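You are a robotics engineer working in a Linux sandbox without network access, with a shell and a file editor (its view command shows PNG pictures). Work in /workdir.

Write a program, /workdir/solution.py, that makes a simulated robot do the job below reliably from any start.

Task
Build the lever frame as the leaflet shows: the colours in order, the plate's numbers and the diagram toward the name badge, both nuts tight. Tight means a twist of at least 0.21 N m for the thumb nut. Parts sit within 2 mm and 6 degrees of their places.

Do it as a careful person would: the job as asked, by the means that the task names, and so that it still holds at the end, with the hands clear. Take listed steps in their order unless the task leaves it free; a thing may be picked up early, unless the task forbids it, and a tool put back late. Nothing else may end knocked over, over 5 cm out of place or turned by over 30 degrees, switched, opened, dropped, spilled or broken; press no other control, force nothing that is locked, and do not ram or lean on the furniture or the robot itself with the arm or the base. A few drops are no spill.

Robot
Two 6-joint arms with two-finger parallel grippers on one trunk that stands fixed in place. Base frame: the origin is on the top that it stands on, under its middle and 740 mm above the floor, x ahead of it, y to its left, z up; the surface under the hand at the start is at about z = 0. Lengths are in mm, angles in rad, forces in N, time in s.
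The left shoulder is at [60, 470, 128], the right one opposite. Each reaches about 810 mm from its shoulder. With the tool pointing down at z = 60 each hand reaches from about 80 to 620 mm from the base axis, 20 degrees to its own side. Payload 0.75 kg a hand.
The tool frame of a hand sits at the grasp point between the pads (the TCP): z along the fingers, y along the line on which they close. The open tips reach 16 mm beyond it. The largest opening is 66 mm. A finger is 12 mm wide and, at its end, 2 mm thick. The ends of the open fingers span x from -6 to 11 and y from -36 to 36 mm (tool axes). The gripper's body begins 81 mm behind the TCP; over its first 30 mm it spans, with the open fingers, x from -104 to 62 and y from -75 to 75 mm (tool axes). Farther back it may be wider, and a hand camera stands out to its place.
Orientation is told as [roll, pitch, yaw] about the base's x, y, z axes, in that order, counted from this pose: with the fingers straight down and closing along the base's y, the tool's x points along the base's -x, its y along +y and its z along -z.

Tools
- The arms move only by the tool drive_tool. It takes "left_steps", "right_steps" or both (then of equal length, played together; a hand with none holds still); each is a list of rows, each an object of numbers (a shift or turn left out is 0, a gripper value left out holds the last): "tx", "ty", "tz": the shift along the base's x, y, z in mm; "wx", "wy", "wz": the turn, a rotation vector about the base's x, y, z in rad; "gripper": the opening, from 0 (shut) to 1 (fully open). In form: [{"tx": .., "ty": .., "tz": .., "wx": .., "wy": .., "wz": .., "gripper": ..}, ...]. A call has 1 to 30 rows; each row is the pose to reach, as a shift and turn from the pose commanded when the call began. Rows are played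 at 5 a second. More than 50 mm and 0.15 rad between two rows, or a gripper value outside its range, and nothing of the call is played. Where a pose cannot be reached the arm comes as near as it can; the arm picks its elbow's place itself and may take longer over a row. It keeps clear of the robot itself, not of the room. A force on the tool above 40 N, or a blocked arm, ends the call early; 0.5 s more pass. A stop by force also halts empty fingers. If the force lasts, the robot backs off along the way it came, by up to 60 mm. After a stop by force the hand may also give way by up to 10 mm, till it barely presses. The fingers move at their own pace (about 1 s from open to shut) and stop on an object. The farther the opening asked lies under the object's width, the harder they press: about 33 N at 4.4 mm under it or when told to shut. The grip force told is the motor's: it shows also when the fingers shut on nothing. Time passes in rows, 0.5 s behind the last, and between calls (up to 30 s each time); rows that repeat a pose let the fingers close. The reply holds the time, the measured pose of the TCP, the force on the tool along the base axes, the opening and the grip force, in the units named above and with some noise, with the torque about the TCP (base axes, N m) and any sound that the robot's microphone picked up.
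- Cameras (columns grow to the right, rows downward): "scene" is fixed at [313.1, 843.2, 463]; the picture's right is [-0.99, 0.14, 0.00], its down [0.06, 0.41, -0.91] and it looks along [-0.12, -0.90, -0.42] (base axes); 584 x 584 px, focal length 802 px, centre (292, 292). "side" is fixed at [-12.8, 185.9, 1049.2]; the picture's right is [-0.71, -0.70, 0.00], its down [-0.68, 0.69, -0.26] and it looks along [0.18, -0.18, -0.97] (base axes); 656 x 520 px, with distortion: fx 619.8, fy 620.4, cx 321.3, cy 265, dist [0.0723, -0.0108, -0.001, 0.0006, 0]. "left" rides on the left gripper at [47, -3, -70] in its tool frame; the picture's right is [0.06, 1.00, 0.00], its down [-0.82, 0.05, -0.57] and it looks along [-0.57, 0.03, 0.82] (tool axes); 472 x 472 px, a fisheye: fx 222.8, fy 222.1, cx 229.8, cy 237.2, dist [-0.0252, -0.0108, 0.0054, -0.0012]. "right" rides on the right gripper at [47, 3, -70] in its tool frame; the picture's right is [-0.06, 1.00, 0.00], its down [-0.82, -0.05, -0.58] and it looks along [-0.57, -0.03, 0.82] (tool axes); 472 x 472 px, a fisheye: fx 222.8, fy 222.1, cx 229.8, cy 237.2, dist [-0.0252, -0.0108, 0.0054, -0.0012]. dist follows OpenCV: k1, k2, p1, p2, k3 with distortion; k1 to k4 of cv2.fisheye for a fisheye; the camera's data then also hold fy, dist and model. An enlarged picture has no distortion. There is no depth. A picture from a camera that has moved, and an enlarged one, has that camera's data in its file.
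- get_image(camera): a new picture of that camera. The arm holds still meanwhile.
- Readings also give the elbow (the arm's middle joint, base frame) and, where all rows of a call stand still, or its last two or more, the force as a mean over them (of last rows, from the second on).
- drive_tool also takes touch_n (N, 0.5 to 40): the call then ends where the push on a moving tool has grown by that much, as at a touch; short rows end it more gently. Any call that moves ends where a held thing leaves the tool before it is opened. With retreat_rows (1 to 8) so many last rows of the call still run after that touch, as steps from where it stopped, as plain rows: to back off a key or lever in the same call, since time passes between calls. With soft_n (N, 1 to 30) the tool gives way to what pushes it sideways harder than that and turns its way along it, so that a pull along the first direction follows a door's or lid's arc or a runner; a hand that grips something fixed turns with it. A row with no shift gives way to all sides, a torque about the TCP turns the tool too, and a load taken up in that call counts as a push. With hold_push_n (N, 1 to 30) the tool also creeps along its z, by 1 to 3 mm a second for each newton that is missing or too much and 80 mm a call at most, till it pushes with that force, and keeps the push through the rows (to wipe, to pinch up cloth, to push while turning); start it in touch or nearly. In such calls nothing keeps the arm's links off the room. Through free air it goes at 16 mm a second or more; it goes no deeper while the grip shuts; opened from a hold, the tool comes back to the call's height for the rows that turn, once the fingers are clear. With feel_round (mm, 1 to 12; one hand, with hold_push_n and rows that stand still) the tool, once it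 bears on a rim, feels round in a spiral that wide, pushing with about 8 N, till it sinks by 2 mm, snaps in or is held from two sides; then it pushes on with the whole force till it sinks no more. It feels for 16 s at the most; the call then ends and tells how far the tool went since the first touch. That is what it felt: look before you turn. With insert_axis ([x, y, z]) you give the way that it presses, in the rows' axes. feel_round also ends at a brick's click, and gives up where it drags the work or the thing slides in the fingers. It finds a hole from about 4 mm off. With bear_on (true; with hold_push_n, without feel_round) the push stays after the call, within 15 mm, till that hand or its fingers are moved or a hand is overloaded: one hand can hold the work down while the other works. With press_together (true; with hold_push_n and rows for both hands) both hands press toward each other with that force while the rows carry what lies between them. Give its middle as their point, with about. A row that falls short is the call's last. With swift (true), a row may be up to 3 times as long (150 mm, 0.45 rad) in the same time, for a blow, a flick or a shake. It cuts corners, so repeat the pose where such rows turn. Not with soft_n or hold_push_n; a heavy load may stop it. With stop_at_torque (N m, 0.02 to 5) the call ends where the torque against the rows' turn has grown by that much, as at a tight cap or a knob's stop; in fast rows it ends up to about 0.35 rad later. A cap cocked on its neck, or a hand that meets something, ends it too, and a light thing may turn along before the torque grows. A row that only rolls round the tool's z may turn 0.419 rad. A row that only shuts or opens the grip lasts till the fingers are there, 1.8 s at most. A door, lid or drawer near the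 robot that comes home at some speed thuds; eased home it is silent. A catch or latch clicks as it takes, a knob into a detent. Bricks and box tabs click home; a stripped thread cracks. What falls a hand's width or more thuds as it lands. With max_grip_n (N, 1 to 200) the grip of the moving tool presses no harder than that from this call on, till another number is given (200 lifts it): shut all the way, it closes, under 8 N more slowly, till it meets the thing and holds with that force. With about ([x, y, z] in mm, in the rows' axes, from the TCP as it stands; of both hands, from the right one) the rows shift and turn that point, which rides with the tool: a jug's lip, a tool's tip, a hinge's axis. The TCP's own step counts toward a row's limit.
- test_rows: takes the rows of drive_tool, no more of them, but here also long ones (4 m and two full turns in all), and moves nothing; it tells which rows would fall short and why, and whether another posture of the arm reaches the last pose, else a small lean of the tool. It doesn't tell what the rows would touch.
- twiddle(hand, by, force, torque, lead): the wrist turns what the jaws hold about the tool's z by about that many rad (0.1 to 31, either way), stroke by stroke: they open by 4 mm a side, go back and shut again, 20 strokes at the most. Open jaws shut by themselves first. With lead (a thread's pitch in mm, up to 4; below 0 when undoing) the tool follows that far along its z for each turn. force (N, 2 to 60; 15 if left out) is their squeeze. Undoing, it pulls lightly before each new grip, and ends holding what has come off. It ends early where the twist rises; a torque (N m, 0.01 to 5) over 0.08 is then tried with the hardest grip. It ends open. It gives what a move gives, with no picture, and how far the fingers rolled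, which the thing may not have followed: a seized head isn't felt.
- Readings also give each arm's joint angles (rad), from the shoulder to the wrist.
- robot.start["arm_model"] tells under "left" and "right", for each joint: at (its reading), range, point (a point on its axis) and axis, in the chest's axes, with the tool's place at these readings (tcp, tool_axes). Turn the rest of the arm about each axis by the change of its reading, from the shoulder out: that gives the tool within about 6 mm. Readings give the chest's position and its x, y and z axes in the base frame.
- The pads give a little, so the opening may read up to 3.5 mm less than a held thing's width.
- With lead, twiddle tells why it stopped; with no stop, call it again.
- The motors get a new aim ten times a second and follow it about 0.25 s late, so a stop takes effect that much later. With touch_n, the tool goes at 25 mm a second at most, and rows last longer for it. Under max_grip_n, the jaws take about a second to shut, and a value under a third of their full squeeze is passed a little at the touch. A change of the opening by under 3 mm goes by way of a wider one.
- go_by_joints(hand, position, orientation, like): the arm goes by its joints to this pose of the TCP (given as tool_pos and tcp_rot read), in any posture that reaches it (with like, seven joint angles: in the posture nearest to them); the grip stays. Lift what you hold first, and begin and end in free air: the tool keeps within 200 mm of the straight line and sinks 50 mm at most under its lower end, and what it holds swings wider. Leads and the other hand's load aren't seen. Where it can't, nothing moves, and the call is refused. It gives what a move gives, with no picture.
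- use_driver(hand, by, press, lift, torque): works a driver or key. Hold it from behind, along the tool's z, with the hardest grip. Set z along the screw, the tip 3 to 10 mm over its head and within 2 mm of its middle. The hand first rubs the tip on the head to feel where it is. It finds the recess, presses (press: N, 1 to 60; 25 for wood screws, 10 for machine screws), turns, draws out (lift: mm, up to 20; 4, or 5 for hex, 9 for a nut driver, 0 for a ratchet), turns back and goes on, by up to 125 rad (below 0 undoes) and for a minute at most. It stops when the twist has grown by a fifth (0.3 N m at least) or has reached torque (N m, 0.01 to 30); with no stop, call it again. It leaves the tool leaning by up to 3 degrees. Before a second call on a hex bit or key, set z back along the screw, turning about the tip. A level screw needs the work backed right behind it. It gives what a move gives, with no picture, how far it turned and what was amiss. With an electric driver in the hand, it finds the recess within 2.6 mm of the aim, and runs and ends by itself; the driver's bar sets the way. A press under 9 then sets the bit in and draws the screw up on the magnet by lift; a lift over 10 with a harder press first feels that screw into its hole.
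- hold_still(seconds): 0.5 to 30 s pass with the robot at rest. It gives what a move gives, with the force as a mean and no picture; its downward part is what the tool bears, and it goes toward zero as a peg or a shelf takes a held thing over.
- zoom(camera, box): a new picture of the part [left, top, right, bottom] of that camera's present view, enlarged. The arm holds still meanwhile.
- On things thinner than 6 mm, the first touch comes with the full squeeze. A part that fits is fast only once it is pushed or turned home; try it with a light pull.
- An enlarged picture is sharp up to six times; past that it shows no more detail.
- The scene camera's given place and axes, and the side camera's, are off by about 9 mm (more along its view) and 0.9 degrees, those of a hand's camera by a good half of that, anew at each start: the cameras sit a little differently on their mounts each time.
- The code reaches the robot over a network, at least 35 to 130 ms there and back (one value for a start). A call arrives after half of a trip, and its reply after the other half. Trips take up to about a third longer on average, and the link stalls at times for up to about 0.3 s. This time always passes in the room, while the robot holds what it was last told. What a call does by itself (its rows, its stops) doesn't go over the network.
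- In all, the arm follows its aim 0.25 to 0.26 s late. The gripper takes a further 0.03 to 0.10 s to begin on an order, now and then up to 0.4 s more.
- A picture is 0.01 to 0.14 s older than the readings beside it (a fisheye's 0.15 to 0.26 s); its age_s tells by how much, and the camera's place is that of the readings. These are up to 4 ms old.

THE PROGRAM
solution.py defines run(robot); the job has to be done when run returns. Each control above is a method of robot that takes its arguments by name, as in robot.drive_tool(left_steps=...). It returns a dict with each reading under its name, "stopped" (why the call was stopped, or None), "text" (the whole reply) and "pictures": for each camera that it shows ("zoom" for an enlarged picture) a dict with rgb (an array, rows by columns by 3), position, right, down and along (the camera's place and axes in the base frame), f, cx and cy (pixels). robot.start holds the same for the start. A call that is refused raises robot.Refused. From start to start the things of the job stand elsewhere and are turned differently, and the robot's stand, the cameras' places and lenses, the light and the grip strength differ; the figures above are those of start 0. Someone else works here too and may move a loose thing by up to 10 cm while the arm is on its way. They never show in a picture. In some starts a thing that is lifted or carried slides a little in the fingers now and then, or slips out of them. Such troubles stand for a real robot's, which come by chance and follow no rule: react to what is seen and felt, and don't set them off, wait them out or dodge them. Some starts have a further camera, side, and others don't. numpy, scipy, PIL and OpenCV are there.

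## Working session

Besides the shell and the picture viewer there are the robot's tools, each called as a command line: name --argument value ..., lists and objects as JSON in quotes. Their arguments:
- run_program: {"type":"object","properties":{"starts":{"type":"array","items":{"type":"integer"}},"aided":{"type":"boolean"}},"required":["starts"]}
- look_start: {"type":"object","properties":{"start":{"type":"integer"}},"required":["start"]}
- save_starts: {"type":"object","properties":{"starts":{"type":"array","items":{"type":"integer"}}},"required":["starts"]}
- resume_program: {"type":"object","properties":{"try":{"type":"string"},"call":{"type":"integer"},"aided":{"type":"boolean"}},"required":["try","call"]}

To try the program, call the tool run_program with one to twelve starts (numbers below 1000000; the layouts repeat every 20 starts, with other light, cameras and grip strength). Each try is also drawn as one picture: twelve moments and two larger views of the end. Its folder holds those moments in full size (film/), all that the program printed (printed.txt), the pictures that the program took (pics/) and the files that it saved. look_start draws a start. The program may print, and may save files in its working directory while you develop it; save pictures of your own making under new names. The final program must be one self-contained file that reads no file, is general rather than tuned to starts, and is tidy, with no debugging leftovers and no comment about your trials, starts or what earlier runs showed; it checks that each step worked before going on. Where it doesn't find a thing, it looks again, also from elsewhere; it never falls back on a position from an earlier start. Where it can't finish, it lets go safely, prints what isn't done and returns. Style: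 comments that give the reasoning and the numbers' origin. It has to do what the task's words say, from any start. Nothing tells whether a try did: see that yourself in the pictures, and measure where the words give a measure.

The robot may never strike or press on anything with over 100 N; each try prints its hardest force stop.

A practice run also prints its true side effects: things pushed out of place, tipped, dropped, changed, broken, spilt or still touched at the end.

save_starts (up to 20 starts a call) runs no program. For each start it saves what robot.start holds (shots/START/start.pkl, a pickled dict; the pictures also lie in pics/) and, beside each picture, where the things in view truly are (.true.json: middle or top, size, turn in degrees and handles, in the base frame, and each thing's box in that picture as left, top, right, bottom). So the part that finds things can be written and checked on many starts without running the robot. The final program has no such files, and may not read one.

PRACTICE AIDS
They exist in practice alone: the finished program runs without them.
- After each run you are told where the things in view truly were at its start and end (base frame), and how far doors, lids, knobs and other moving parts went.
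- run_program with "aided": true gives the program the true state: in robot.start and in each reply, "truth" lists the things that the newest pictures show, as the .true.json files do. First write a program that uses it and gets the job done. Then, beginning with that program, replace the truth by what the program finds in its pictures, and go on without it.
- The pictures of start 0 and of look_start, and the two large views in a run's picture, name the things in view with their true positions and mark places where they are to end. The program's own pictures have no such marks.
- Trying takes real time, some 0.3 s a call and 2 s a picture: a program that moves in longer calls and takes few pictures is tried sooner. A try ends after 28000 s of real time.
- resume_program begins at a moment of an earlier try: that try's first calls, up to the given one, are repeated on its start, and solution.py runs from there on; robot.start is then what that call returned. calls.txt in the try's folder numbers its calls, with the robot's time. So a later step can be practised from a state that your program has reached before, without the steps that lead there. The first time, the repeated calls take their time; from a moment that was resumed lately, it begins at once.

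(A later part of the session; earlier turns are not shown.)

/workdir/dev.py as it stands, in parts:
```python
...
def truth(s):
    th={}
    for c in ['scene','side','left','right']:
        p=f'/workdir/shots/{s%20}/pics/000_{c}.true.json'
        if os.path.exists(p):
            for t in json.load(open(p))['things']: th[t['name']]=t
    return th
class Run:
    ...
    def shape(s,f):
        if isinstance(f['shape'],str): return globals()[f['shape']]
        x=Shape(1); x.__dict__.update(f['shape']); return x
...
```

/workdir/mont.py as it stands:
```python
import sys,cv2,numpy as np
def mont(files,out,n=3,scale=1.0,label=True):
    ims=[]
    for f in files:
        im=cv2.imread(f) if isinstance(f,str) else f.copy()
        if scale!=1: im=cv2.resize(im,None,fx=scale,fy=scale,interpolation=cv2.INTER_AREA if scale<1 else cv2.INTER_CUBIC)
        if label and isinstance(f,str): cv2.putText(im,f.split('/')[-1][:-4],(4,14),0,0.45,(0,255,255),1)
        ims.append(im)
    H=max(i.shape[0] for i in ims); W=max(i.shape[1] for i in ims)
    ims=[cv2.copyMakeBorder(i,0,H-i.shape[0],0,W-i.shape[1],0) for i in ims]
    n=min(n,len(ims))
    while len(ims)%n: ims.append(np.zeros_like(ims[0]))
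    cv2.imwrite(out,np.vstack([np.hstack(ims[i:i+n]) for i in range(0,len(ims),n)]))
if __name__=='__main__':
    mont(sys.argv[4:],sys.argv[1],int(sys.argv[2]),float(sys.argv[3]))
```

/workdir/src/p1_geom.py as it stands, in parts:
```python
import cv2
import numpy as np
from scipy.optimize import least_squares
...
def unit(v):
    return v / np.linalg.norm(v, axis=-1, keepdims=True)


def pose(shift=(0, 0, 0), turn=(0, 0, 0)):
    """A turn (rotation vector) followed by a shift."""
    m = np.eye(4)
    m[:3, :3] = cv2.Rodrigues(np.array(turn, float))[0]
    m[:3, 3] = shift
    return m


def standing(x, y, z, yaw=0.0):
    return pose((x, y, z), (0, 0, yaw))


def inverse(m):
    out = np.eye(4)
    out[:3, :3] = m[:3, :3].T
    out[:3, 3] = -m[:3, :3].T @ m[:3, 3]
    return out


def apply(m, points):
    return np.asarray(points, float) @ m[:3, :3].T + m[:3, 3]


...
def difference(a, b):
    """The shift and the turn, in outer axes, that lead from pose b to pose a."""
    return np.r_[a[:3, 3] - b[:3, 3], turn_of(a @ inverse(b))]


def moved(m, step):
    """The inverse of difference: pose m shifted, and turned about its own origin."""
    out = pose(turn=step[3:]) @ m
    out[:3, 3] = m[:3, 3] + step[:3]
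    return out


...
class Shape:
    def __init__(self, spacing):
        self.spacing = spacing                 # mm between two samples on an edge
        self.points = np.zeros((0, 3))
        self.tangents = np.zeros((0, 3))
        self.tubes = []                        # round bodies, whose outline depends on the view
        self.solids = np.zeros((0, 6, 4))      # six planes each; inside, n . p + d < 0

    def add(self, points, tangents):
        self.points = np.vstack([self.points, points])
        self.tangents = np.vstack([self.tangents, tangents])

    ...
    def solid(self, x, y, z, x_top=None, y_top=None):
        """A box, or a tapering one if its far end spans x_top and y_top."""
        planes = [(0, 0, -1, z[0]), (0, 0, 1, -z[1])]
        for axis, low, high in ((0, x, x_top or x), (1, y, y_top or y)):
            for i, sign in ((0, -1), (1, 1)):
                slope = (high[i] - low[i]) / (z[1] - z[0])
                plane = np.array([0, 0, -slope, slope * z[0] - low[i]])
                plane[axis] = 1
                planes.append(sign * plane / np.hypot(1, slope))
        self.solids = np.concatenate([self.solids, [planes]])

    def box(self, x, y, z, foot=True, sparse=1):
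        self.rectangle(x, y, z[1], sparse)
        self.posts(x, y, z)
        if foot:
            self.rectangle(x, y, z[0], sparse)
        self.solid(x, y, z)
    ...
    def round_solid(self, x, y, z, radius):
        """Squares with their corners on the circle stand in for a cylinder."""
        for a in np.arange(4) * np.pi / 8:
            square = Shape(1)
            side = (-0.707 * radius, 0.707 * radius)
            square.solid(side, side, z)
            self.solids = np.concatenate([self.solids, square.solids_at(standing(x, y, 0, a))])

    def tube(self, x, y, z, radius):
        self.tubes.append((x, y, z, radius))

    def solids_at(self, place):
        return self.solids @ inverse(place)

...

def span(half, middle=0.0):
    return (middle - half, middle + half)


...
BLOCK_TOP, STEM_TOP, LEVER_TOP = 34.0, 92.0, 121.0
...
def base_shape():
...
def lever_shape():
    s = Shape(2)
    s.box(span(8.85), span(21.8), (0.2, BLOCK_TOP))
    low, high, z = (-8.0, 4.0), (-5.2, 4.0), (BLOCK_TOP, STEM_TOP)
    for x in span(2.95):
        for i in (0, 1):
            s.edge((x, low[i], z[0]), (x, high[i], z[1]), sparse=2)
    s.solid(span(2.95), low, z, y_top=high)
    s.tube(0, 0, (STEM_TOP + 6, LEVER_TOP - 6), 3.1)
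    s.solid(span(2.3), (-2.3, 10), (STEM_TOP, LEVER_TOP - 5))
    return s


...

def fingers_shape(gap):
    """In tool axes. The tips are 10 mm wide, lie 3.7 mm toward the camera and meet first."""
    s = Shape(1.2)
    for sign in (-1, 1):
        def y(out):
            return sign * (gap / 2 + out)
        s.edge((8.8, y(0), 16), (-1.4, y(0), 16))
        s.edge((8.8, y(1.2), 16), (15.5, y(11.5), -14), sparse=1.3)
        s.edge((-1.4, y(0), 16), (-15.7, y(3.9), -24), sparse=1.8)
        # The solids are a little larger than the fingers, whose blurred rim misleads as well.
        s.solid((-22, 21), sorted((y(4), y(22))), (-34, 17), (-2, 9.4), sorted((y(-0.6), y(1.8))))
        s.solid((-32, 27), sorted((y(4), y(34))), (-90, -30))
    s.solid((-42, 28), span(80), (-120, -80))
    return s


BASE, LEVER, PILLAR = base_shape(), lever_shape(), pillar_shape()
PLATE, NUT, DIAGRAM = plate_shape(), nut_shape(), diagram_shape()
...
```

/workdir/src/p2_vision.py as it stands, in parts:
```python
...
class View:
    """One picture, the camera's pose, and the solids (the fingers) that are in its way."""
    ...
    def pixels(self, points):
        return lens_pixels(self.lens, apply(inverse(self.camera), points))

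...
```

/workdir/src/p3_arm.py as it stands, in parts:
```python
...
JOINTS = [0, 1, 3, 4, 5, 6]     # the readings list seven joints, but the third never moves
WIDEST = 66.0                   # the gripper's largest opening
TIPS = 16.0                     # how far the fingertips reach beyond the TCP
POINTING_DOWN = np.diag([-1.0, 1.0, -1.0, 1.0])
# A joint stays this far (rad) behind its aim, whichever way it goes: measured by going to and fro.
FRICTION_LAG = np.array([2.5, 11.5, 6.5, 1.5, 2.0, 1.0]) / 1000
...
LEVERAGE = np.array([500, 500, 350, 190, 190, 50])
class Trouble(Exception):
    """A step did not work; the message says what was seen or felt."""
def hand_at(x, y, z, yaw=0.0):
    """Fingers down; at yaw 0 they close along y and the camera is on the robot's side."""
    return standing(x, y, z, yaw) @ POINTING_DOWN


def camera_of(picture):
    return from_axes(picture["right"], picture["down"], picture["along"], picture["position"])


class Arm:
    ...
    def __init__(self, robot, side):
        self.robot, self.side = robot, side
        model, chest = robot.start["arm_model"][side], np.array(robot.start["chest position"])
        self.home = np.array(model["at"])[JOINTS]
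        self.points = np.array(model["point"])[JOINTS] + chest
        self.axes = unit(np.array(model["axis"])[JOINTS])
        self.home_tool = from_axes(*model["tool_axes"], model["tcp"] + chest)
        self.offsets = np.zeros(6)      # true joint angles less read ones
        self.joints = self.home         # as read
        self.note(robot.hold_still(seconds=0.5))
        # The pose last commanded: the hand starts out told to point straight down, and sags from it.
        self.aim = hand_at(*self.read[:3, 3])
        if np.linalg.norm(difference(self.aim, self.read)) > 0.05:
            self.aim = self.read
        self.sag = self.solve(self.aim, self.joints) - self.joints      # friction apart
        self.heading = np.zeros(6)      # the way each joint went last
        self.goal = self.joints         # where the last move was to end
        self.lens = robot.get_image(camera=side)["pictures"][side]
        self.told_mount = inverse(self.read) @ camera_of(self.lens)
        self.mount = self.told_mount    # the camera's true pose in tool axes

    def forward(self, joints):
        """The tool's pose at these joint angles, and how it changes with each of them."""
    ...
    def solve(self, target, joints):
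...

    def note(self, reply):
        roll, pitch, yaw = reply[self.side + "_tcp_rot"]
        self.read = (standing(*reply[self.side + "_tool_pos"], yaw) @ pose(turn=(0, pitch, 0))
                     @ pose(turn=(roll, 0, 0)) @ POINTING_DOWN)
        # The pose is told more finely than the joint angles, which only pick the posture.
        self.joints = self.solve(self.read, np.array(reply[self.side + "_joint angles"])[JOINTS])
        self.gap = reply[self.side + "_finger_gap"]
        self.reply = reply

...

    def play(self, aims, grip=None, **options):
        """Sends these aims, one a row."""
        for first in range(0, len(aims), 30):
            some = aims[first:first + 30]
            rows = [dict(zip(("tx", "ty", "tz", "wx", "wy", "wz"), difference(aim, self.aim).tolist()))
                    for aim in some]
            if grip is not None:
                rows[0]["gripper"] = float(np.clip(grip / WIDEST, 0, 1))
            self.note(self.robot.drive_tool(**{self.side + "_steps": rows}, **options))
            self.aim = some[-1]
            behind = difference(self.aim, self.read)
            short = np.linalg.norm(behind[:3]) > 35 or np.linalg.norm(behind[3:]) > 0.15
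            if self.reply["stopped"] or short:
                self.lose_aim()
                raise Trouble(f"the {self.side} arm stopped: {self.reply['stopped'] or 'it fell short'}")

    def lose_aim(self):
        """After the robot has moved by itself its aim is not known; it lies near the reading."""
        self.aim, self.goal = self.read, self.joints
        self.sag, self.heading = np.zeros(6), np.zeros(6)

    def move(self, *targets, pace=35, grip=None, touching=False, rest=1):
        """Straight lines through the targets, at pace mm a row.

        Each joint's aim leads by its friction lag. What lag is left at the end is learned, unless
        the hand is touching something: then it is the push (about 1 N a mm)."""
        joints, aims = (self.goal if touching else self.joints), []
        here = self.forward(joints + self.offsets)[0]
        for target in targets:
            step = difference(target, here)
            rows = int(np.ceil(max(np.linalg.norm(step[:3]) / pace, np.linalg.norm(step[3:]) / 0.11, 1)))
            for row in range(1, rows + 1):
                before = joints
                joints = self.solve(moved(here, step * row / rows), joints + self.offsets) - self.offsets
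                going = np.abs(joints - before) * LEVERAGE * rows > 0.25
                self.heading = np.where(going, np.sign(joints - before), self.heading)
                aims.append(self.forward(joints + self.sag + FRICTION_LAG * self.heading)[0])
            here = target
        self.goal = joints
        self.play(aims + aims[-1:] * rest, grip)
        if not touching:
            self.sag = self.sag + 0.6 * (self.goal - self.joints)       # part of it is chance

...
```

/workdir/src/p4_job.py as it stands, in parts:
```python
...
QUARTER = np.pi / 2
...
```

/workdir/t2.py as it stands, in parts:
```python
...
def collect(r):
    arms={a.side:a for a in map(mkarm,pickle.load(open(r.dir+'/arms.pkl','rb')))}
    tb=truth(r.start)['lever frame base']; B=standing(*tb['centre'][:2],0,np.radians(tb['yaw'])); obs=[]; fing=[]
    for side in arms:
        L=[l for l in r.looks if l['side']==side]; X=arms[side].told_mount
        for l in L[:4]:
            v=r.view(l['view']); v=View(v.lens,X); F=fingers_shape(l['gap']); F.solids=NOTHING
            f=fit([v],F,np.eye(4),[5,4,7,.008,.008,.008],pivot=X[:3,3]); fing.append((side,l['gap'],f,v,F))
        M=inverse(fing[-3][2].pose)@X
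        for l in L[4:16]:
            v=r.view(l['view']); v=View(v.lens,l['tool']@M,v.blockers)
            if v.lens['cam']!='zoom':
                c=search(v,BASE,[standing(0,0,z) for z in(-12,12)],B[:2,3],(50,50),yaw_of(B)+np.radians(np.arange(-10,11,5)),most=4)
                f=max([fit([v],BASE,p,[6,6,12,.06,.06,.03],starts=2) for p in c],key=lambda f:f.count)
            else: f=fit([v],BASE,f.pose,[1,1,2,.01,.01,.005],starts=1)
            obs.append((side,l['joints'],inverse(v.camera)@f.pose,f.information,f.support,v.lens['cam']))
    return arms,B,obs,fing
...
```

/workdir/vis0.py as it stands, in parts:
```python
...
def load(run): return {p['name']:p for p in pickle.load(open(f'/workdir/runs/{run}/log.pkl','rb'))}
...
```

View /workdir/v/a.png

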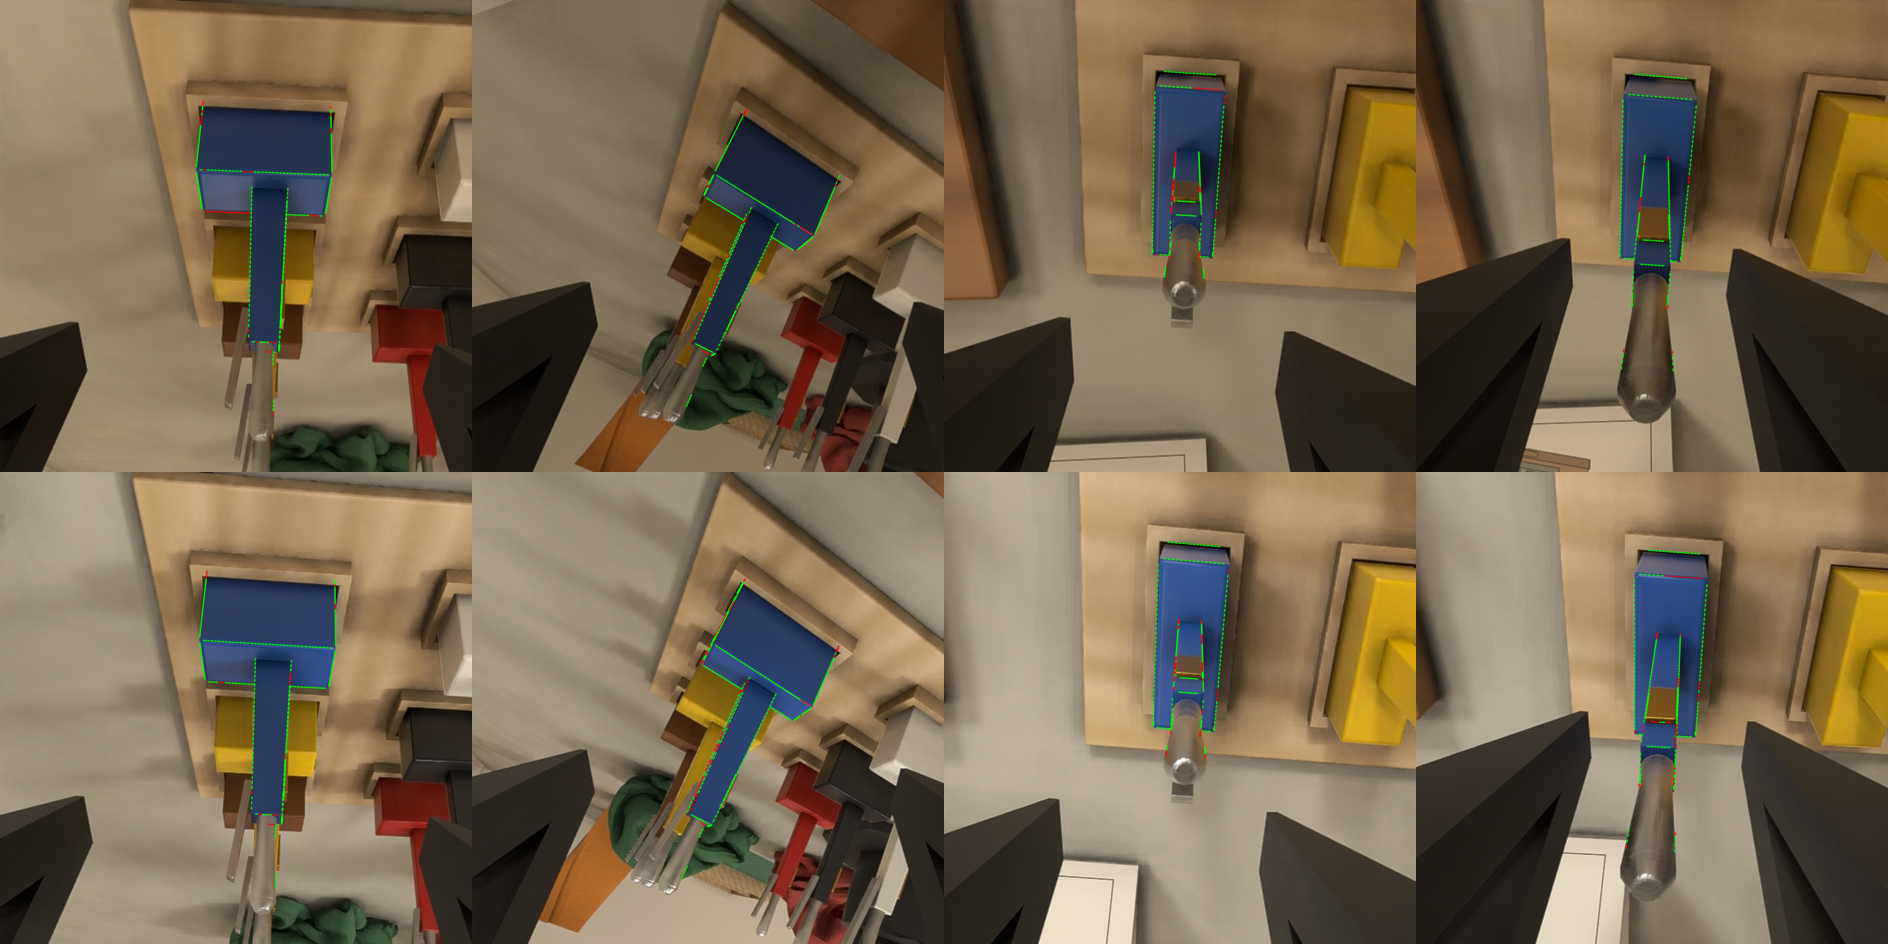

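```bash
cd /workdir && cat > t10.py <<'E'
from dev import *
ims=[]
for s in (0,3,6):
    S=pickle.load(open(f'shots/{s}/start.pkl','rb')); p=S['pictures']['scene']; v=View(p,camera_of(p))
    r,pi,y=S['left_tcp_rot']; T=standing(*S['left_tool_pos'],y)@pose(turn=(0,pi,0))@pose(turn=(r,0,0))@POINTING_DOWN
    c=v.pixels(apply(T,[(-20,0,-60)]))[0]; k=2.5
    M=np.array([[k,0,330-k*c[0]],[0,k,330-k*c[1]]]); im=cv2.warpAffine((255*(p['rgb'][:,:,::-1]/255.)**.5).astype(np.uint8),M,(660,660),flags=cv2.INTER_CUBIC)
    for x in range(-120,81,20):
        for z in range(-160,21,20):
            q=v.pixels(apply(T,[(x,0,z)]))[0]*k+M[:,2]; cv2.circle(im,tuple(np.round(q).astype(int)),2,(0,0,255) if x==0 or z==0 else (0,255,255),-1)
    ims.append(im)
mont(ims,'v/a.png',3)
E
python3 t10.py && echo ok
```

```text
ok
```

View /workdir/v/a.png

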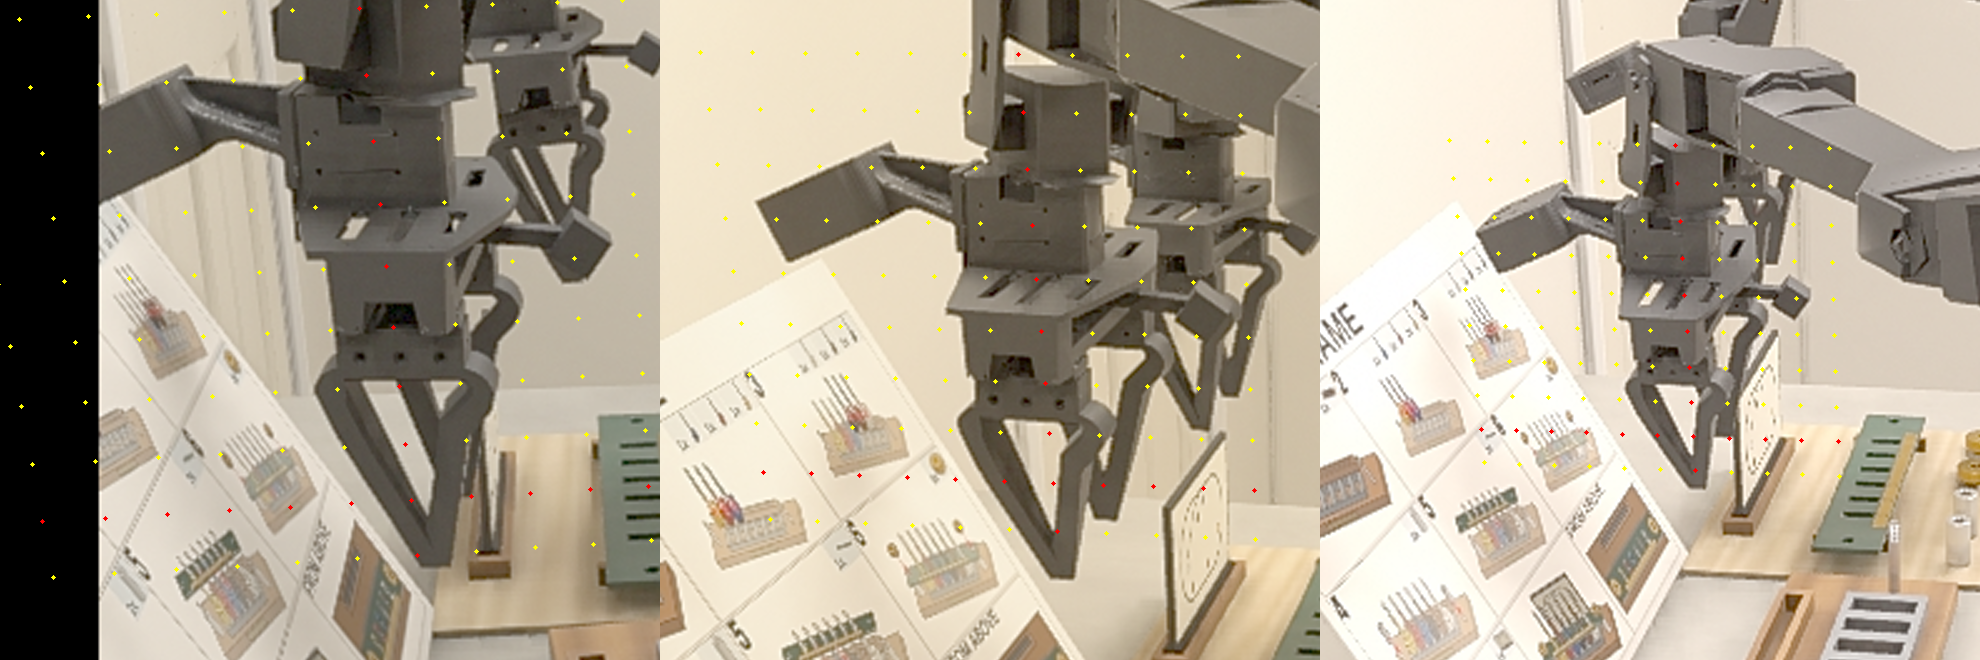

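```bash
cd /workdir && python3 - <<'E'
from dev import *
S=pickle.load(open('shots/0/start.pkl','rb'))
for s in('left','right'):
    m=S['arm_model'][s]; print(s,m['at'],m['range']); print(np.array(m['point']).tolist()); print(np.array(m['axis']).tolist())
seen=set()
import re
for d in glob.glob('runs/01[0-2]*/log.pkl'):
    L=pickle.load(open(d,'rb'))
    for n,name,k,o in L.get('replies',[]):
        for line in o['text'].splitlines():
            key=re.sub(r'[-\d.]+','#',line)[:60]
            if key not in seen: seen.add(key); print(name,'|',line[:260])
for s in range(20):
    t=truth(s); b=t['lever frame base']; B=standing(*b['centre'][:2],0,np.radians(b['yaw']))
    d=lambda p,sh:round(np.linalg.norm(apply(B,p)+[0,0,171]-sh))
    print(s,b['centre'][:2],b['yaw'],'slot6',d((75,-18,30+8+97),[60,470,128]),'diag',d((0,44,32+8+104),[60,-470,128]),'plate',d((45,-18,160),[60,-470,128]),'stud',d((122,-18,72+40),[60,-470,128]), end=' | ' if s%2==0 else '\n')
E
```

```text
left [0.72484, 0.18204, 0.0, 1.37706, 0.0, 1.59994, 0.71873] [[-3.05433, 3.05433], [-1.81514, 1.22173], [0.0, 0.0], [0.03491, 3.10669], [-3.05433, 3.05433], [-1.8326, 2.19911], [-3.05433, 3.05433]]
[[60.0, 470.0, -48.0], [60.0, 470.0, 0.0], [60.0, 470.0, 0.0], [144.5, 395.2, 284.3], [294.2, 262.6, 286.6], [369.1, 196.3, 287.8], [367.7, 197.5, 183.1]]
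[[0.0, 0.0, -1.0], [0.663, 0.7486, 0.0], [0.0, 0.0, 0.0], [0.663, 0.7486, 0.0], [-0.7486, 0.663, -0.0117], [0.663, 0.7486, -0.0001], [0.0131, -0.0115, 0.9998]]
right [0.90111, 0.25499, 0.0, 1.27531, -0.00035, 1.62909, 0.8971] [[-3.05433, 3.05433], [-1.81514, 1.22173], [0.0, 0.0], [0.03491, 3.10669], [-3.05433, 3.05433], [-1.8326, 2.19911], [-3.05433, 3.05433]]
[[60.0, -470.0, -48.0], [60.0, -470.0, 0.0], [60.0, -470.0, 0.0], [142.7, -365.5, 275.3], [266.8, -208.8, 283.4], [328.8, -130.5, 287.5], [327.7, -132.0, 182.8]]
[[0.0, 0.0, 1.0], [-0.7841, 0.6207, 0.0], [0.0, 0.0, 0.0], [-0.7841, 0.6207, 0.0], [0.6202, 0.7834, 0.0405], [-0.784, 0.6207, -0.0004], [-0.0107, -0.0141, -0.9998]]
hold_still | time: 1.1
hold_still | left_tool_pos: [331.7, 118.8, 216.2]
hold_still | left_tcp_rot: [0.012, 0.009, -0.005]
hold_still | left_ft_force: [1.0, -0.3, -1.0]
hold_still | left_mean force: [0.31, -0.03, 0.03]
hold_still | left_ft_torque: [-0.01, 0.03, 0.01]
hold_still | left_finger_gap: 65.9
hold_still | left_grasp_force: 0.1
hold_still | left_joint angles: [0.913, 0.307, 0.0, 1.197, 0.0, 1.653, 0.906]
hold_still | left_elbow: [151.9, 352.8, 396.0]
hold_still | right_tool_pos: [322.9, -141.4, 251.9]
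hold_still | right_tcp_rot: [-0.011, 0.012, 0.007]
hold_still | right_ft_force: [-0.1, -0.1, -0.3]
hold_still | right_mean force: [-0.15, -0.06, 0.1]
hold_still | right_ft_torque: [-0.02, 0.08, 0.0]
hold_still | right_finger_gap: 66.1
hold_still | right_grasp_force: 0.1
hold_still | right_joint angles: [0.895, 0.234, 0.0, 1.183, 0.003, 1.74, 0.888]
hold_still | right_elbow: [139.5, -368.6, 405.3]
hold_still | chest position: [0.1, 0.0, 127.9]
hold_still | chest axes: [[1.0, 0.0, 0.0], [0.0, 1.0, 0.0], [0.0, 0.0, 1.0]]
drive_tool | left joints allow a turn about the tool's z of: [3.665, -2.443]
drive_tool | right joints allow a turn about the tool's z of: [2.269, -3.665]
drive_tool | right hand out of reach, approached as far as the arm can: row 4 (row 4: the arm would meet the robot's body; short by 3.0 mm and 0.07 rad)
0 [268.0, 33.0] -85.0 slot6 578 diag 596 plate 536 stud 457 | 1 [297.0, 56.0] -77.0 slot6 573 diag 633 plate 568 stud 497
2 [269.0, 43.0] -75.0 slot6 575 diag 611 plate 546 stud 476 | 3 [271.0, 60.0] -98.0 slot6 545 diag 612 plate 561 stud 474
4 [271.0, 30.0] -86.0 slot6 581 diag 594 plate 534 stud 455 | 5 [293.0, 49.0] -97.0 slot6 563 diag 613 plate 559 stud 474
6 [261.0, 29.0] -91.0 slot6 575 diag 586 plate 530 stud 446 | 7 [285.0, 51.0] -76.0 slot6 573 diag 624 plate 559 stud 489
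8 [288.0, 46.0] -99.0 slot6 562 diag 607 plate 555 stud 468 | 9 [287.0, 40.0] -96.0 slot6 570 diag 603 plate 549 stud 464
10 [276.0, 55.0] -92.0 slot6 556 diag 614 plate 558 stud 474 | 11 [300.0, 46.0] -89.0 slot6 575 diag 619 plate 559 stud 479
12 [292.0, 59.0] -76.0 slot6 569 diag 634 plate 569 stud 499 | 13 [287.0, 35.0] -91.0 slot6 578 diag 602 plate 544 stud 462
14 [286.0, 59.0] -82.0 slot6 563 diag 628 plate 565 stud 489 | 15 [261.0, 46.0] -99.0 slot6 554 diag 595 plate 545 stud 458
16 [286.0, 68.0] -85.0 slot6 554 diag 634 plate 573 stud 494 | 17 [275.0, 68.0] -84.0 slot6 550 diag 630 plate 569 stud 490
18 [290.0, 57.0] -98.0 slot6 554 diag 617 plate 565 stud 479 | 19 [294.0, 43.0] -98.0 slot6 568 diag 607 plate 554 stud 468
```

```bash
cd /workdir && python3 - <<'E'
import re
p='src/p1_geom.py'; s=open(p).read()
s=s.replace("low, high, z = (-8.0, 4.0), (-5.2, 4.0), (BLOCK_TOP, STEM_TOP)","low, high, z = (-8.0, 4.0), (-6.5, 2.5), (BLOCK_TOP, STEM_TOP)")
s=s.replace("""    s.tube(0, 0, (STEM_TOP + 6, LEVER_TOP - 6), 3.1)
    s.solid(span(2.3), (-2.3, 10), (STEM_TOP, LEVER_TOP - 5))
""","""    s.tube(0, -2, (STEM_TOP + 6, LEVER_TOP - 6), 3.1)
    s.solid(span(2.3), (-4.3, 8), (STEM_TOP, LEVER_TOP))               # the handle and its catch
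""")
s=s.replace("""        self.solids = np.zeros((0, 6, 4))      # six planes each; inside, n . p + d < 0
""","""        self.solids = np.zeros((0, 6, 4))      # six planes each; inside, n . p + d < 0
        self.hull = np.zeros((0, 3))           # points on the solids' edges, to measure clearance
""")
s=s.replace("""        self.solids = np.concatenate([self.solids, [planes]])
""","""        self.solids = np.concatenate([self.solids, [planes]])
        ends = ((x, y, z[0]), (x_top or x, y_top or y, z[1]))
        ends = np.array([[(u[i], v[j], w) for i, j in ((0, 0), (0, 1), (1, 1), (1, 0))] for u, v, w in ends])
        for a, b in zip(np.vstack([*ends, ends[0]]), np.vstack([*np.roll(ends, 1, 1), ends[1]])):
            self.hull = np.vstack([self.hull, np.linspace(a, b, 2 + int(np.linalg.norm(b - a) / 15))])
        self.hull = np.unique(self.hull.round(3), axis=0)
""")
s=s.replace("""            self.solids = np.concatenate([self.solids, square.solids_at(standing(x, y, 0, a))])
""","""            self.solids = np.concatenate([self.solids, square.solids_at(standing(x, y, 0, a))])
            self.hull = np.vstack([self.hull, apply(standing(x, y, 0, a), square.hull)])
""")
s=s.replace('''def span(half, middle=0.0):''','''def clearance(shape, place, other, other_place):
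    """The gap between two shapes; below zero they cut into each other. It errs on the small side."""
    between = inverse(other_place) @ place
    gaps = []
    for points, body in ((apply(between, shape.hull), other), (apply(inverse(between), other.hull), shape)):
        # Only the points nearest to the box round the body can matter.
        out = np.maximum(body.hull.min(0) - points, points - body.hull.max(0)).max(1)
        near = points[out < 30]
        if not len(near):
            gaps.append(out.min())
        else:
            gaps.append((body.solids[..., :3] @ near.T + body.solids[..., 3:]).max(1).min())
    return min(gaps)


def span(half, middle=0.0):''')
s=s.replace('''BASE, LEVER, PILLAR = base_shape()''','''@functools.cache
def hand_shape(gap):
    """The whole hand, as the fixed cameras show it: fingers, rail, fisheye and a second camera."""
    s = fingers_shape(gap)
    s.solid((30, 66), span(14), (-92, -62))
    s.solid((-108, -30), span(27), (-140, -93))
    s.solid(span(35), span(35), (-200, -120))
    return s


BASE, LEVER, PILLAR = base_shape()''')
s=s.replace("import cv2\n","import functools\n\nimport cv2\n",1)
s=s.replace("def fingers_shape(gap):","def fingers_shape(gap):")
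open(p,'w').write(s)

p='src/p3_arm.py'; s=open(p).read()
s=s.replace('''def camera_of(picture):''','''def roll_of(tool):
    """How far the hand is turned about the vertical, whatever its lean."""
    m = tool @ POINTING_DOWN
    return np.arctan2(m[1, 0] - m[0, 1], m[0, 0] + m[1, 1])


def line(a, b, pace):
    """Hand poses from a (left out) to b, pace mm apart. The wrist cannot roll through half a turn."""
    rolls = roll_of(a), roll_of(b)
    a, b = (moved(m, (0, 0, 0, 0, 0, -roll)) for m, roll in zip((a, b), rolls))
    step, roll = difference(b, a), rolls[1] - rolls[0]
    count = int(np.ceil(max(np.linalg.norm(step[:3]) / pace, np.hypot(roll, np.linalg.norm(step[3:])) / 0.11, 1)))
    return [moved(moved(a, step * t), (0, 0, 0, 0, 0, rolls[0] + roll * t))
            for t in np.arange(1, count + 1) / count]


def camera_of(picture):''')
s=s.replace('''        self.axes = unit(np.array(model["axis"])[JOINTS])
''','''        self.axes = unit(np.array(model["axis"])[JOINTS])
        self.limits = np.array(model["range"])[JOINTS]
''')
s=s.replace('''    def note(self, reply):''','''    def reaches(self, target):
        """Whether the hand gets there from its usual posture with every joint short of its end."""
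        joints = self.home
        try:
            for step in line(self.home_tool, target, 150)[::-4][::-1]:
                joints = self.solve(step, joints)
        except Trouble:
            return False
        joints = joints - self.offsets
        inside = (joints > self.limits[:, 0] + 0.1) & (joints < self.limits[:, 1] - 0.1)
        wrist = apply(target, (0, 0, -WRIST))
        return inside.all() and np.linalg.norm(wrist - self.points[1]) < LONGEST_REACH

    def note(self, reply):''')
s=s.replace('''POINTING_DOWN = np.diag''','''WRIST = 171.0                   # how far the wrist lies behind the TCP
LONGEST_REACH = 596.0           # from shoulder to wrist; at 606 the elbow is straight
POINTING_DOWN = np.diag''')
old=s[s.index('    def play(self'):s.index('    def lose_aim')]
new='''    def play(self, aims, grip=None, **options):
        """Sends these aims, one a row; where a step is too long for one row, it takes several."""
        path = [self.aim]
        for aim in aims:
            path += line(path[-1], aim, 48)
        for first in range(1, len(path), 30):
            some = path[first:first + 30]
            rows = [dict(zip(("tx", "ty", "tz", "wx", "wy", "wz"), difference(aim, self.aim).tolist()))
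                    for aim in some]
            if grip is not None:
                rows[0]["gripper"] = float(np.clip(grip / WIDEST, 0, 1))
            self.note(self.robot.drive_tool(**{self.side + "_steps": rows}, **options))
            self.aim = some[-1]
            behind = difference(self.aim, self.read)
            short = np.linalg.norm(behind[:3]) > 45 or np.linalg.norm(behind[3:]) > 0.25
            if self.reply["stopped"] or short:
                self.lose_aim()
                raise Trouble(f"the {self.side} arm stopped: {self.reply['stopped'] or 'it fell short'}")

'''
s=s.replace(old,new)
old=s[s.index('        for target in targets:\n            step = difference(target, here)'):s.index('        self.goal = joints\n')]
new='''        for target in targets:
            steps = line(here, target, pace)
            for step in steps:
                before = joints
                joints = self.solve(step, joints + self.offsets) - self.offsets
                going = np.abs(joints - before) * LEVERAGE * len(steps) > 0.25
                self.heading = np.where(going, np.sign(joints - before), self.heading)
                aims.append(self.forward(joints + self.sag + FRICTION_LAG * self.heading)[0])
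            if pace > 15 and target is not targets[-1]:
                aims.append(aims[-1])           # at speed the arm would cut the corner
            here = target
'''
s=s.replace(old,new)
s=s.replace("np.linalg.norm(step[3:])) / 0.11, 1)))","np.linalg.norm(step[3:])) / 0.12, 1)))")
open(p,'w').write(s)
E
python3 - <<'E'
import sys; sys.path.insert(0,'/workdir')
from dev import *
import time
for n in('BASE','LEVER','PILLAR','PLATE','NUT','DIAGRAM'): print(n,len(globals()[n].hull),len(globals()[n].solids))
print(len(hand_shape(30).hull))
t=time.time()
for i in range(100): c=clearance(hand_shape(30),hand_at(0,3,97,QUARTER),LEVER,standing(56,0,0))
print(c,(time.time()-t)/100)
t=time.time()
for i in range(100): c=clearance(hand_shape(30),hand_at(122,-18,56,QUARTER*2),BASE,standing(0,0,0))
print(c,(time.time()-t)/100)
E
```

```text
BASE 652 22
LEVER 60 3
PILLAR 64 4
PLATE 92 1
NUT 64 4
DIAGRAM 124 2
352
6.0 0.00014055967330932616
8.803901211459376 0.0002547645568847656
```

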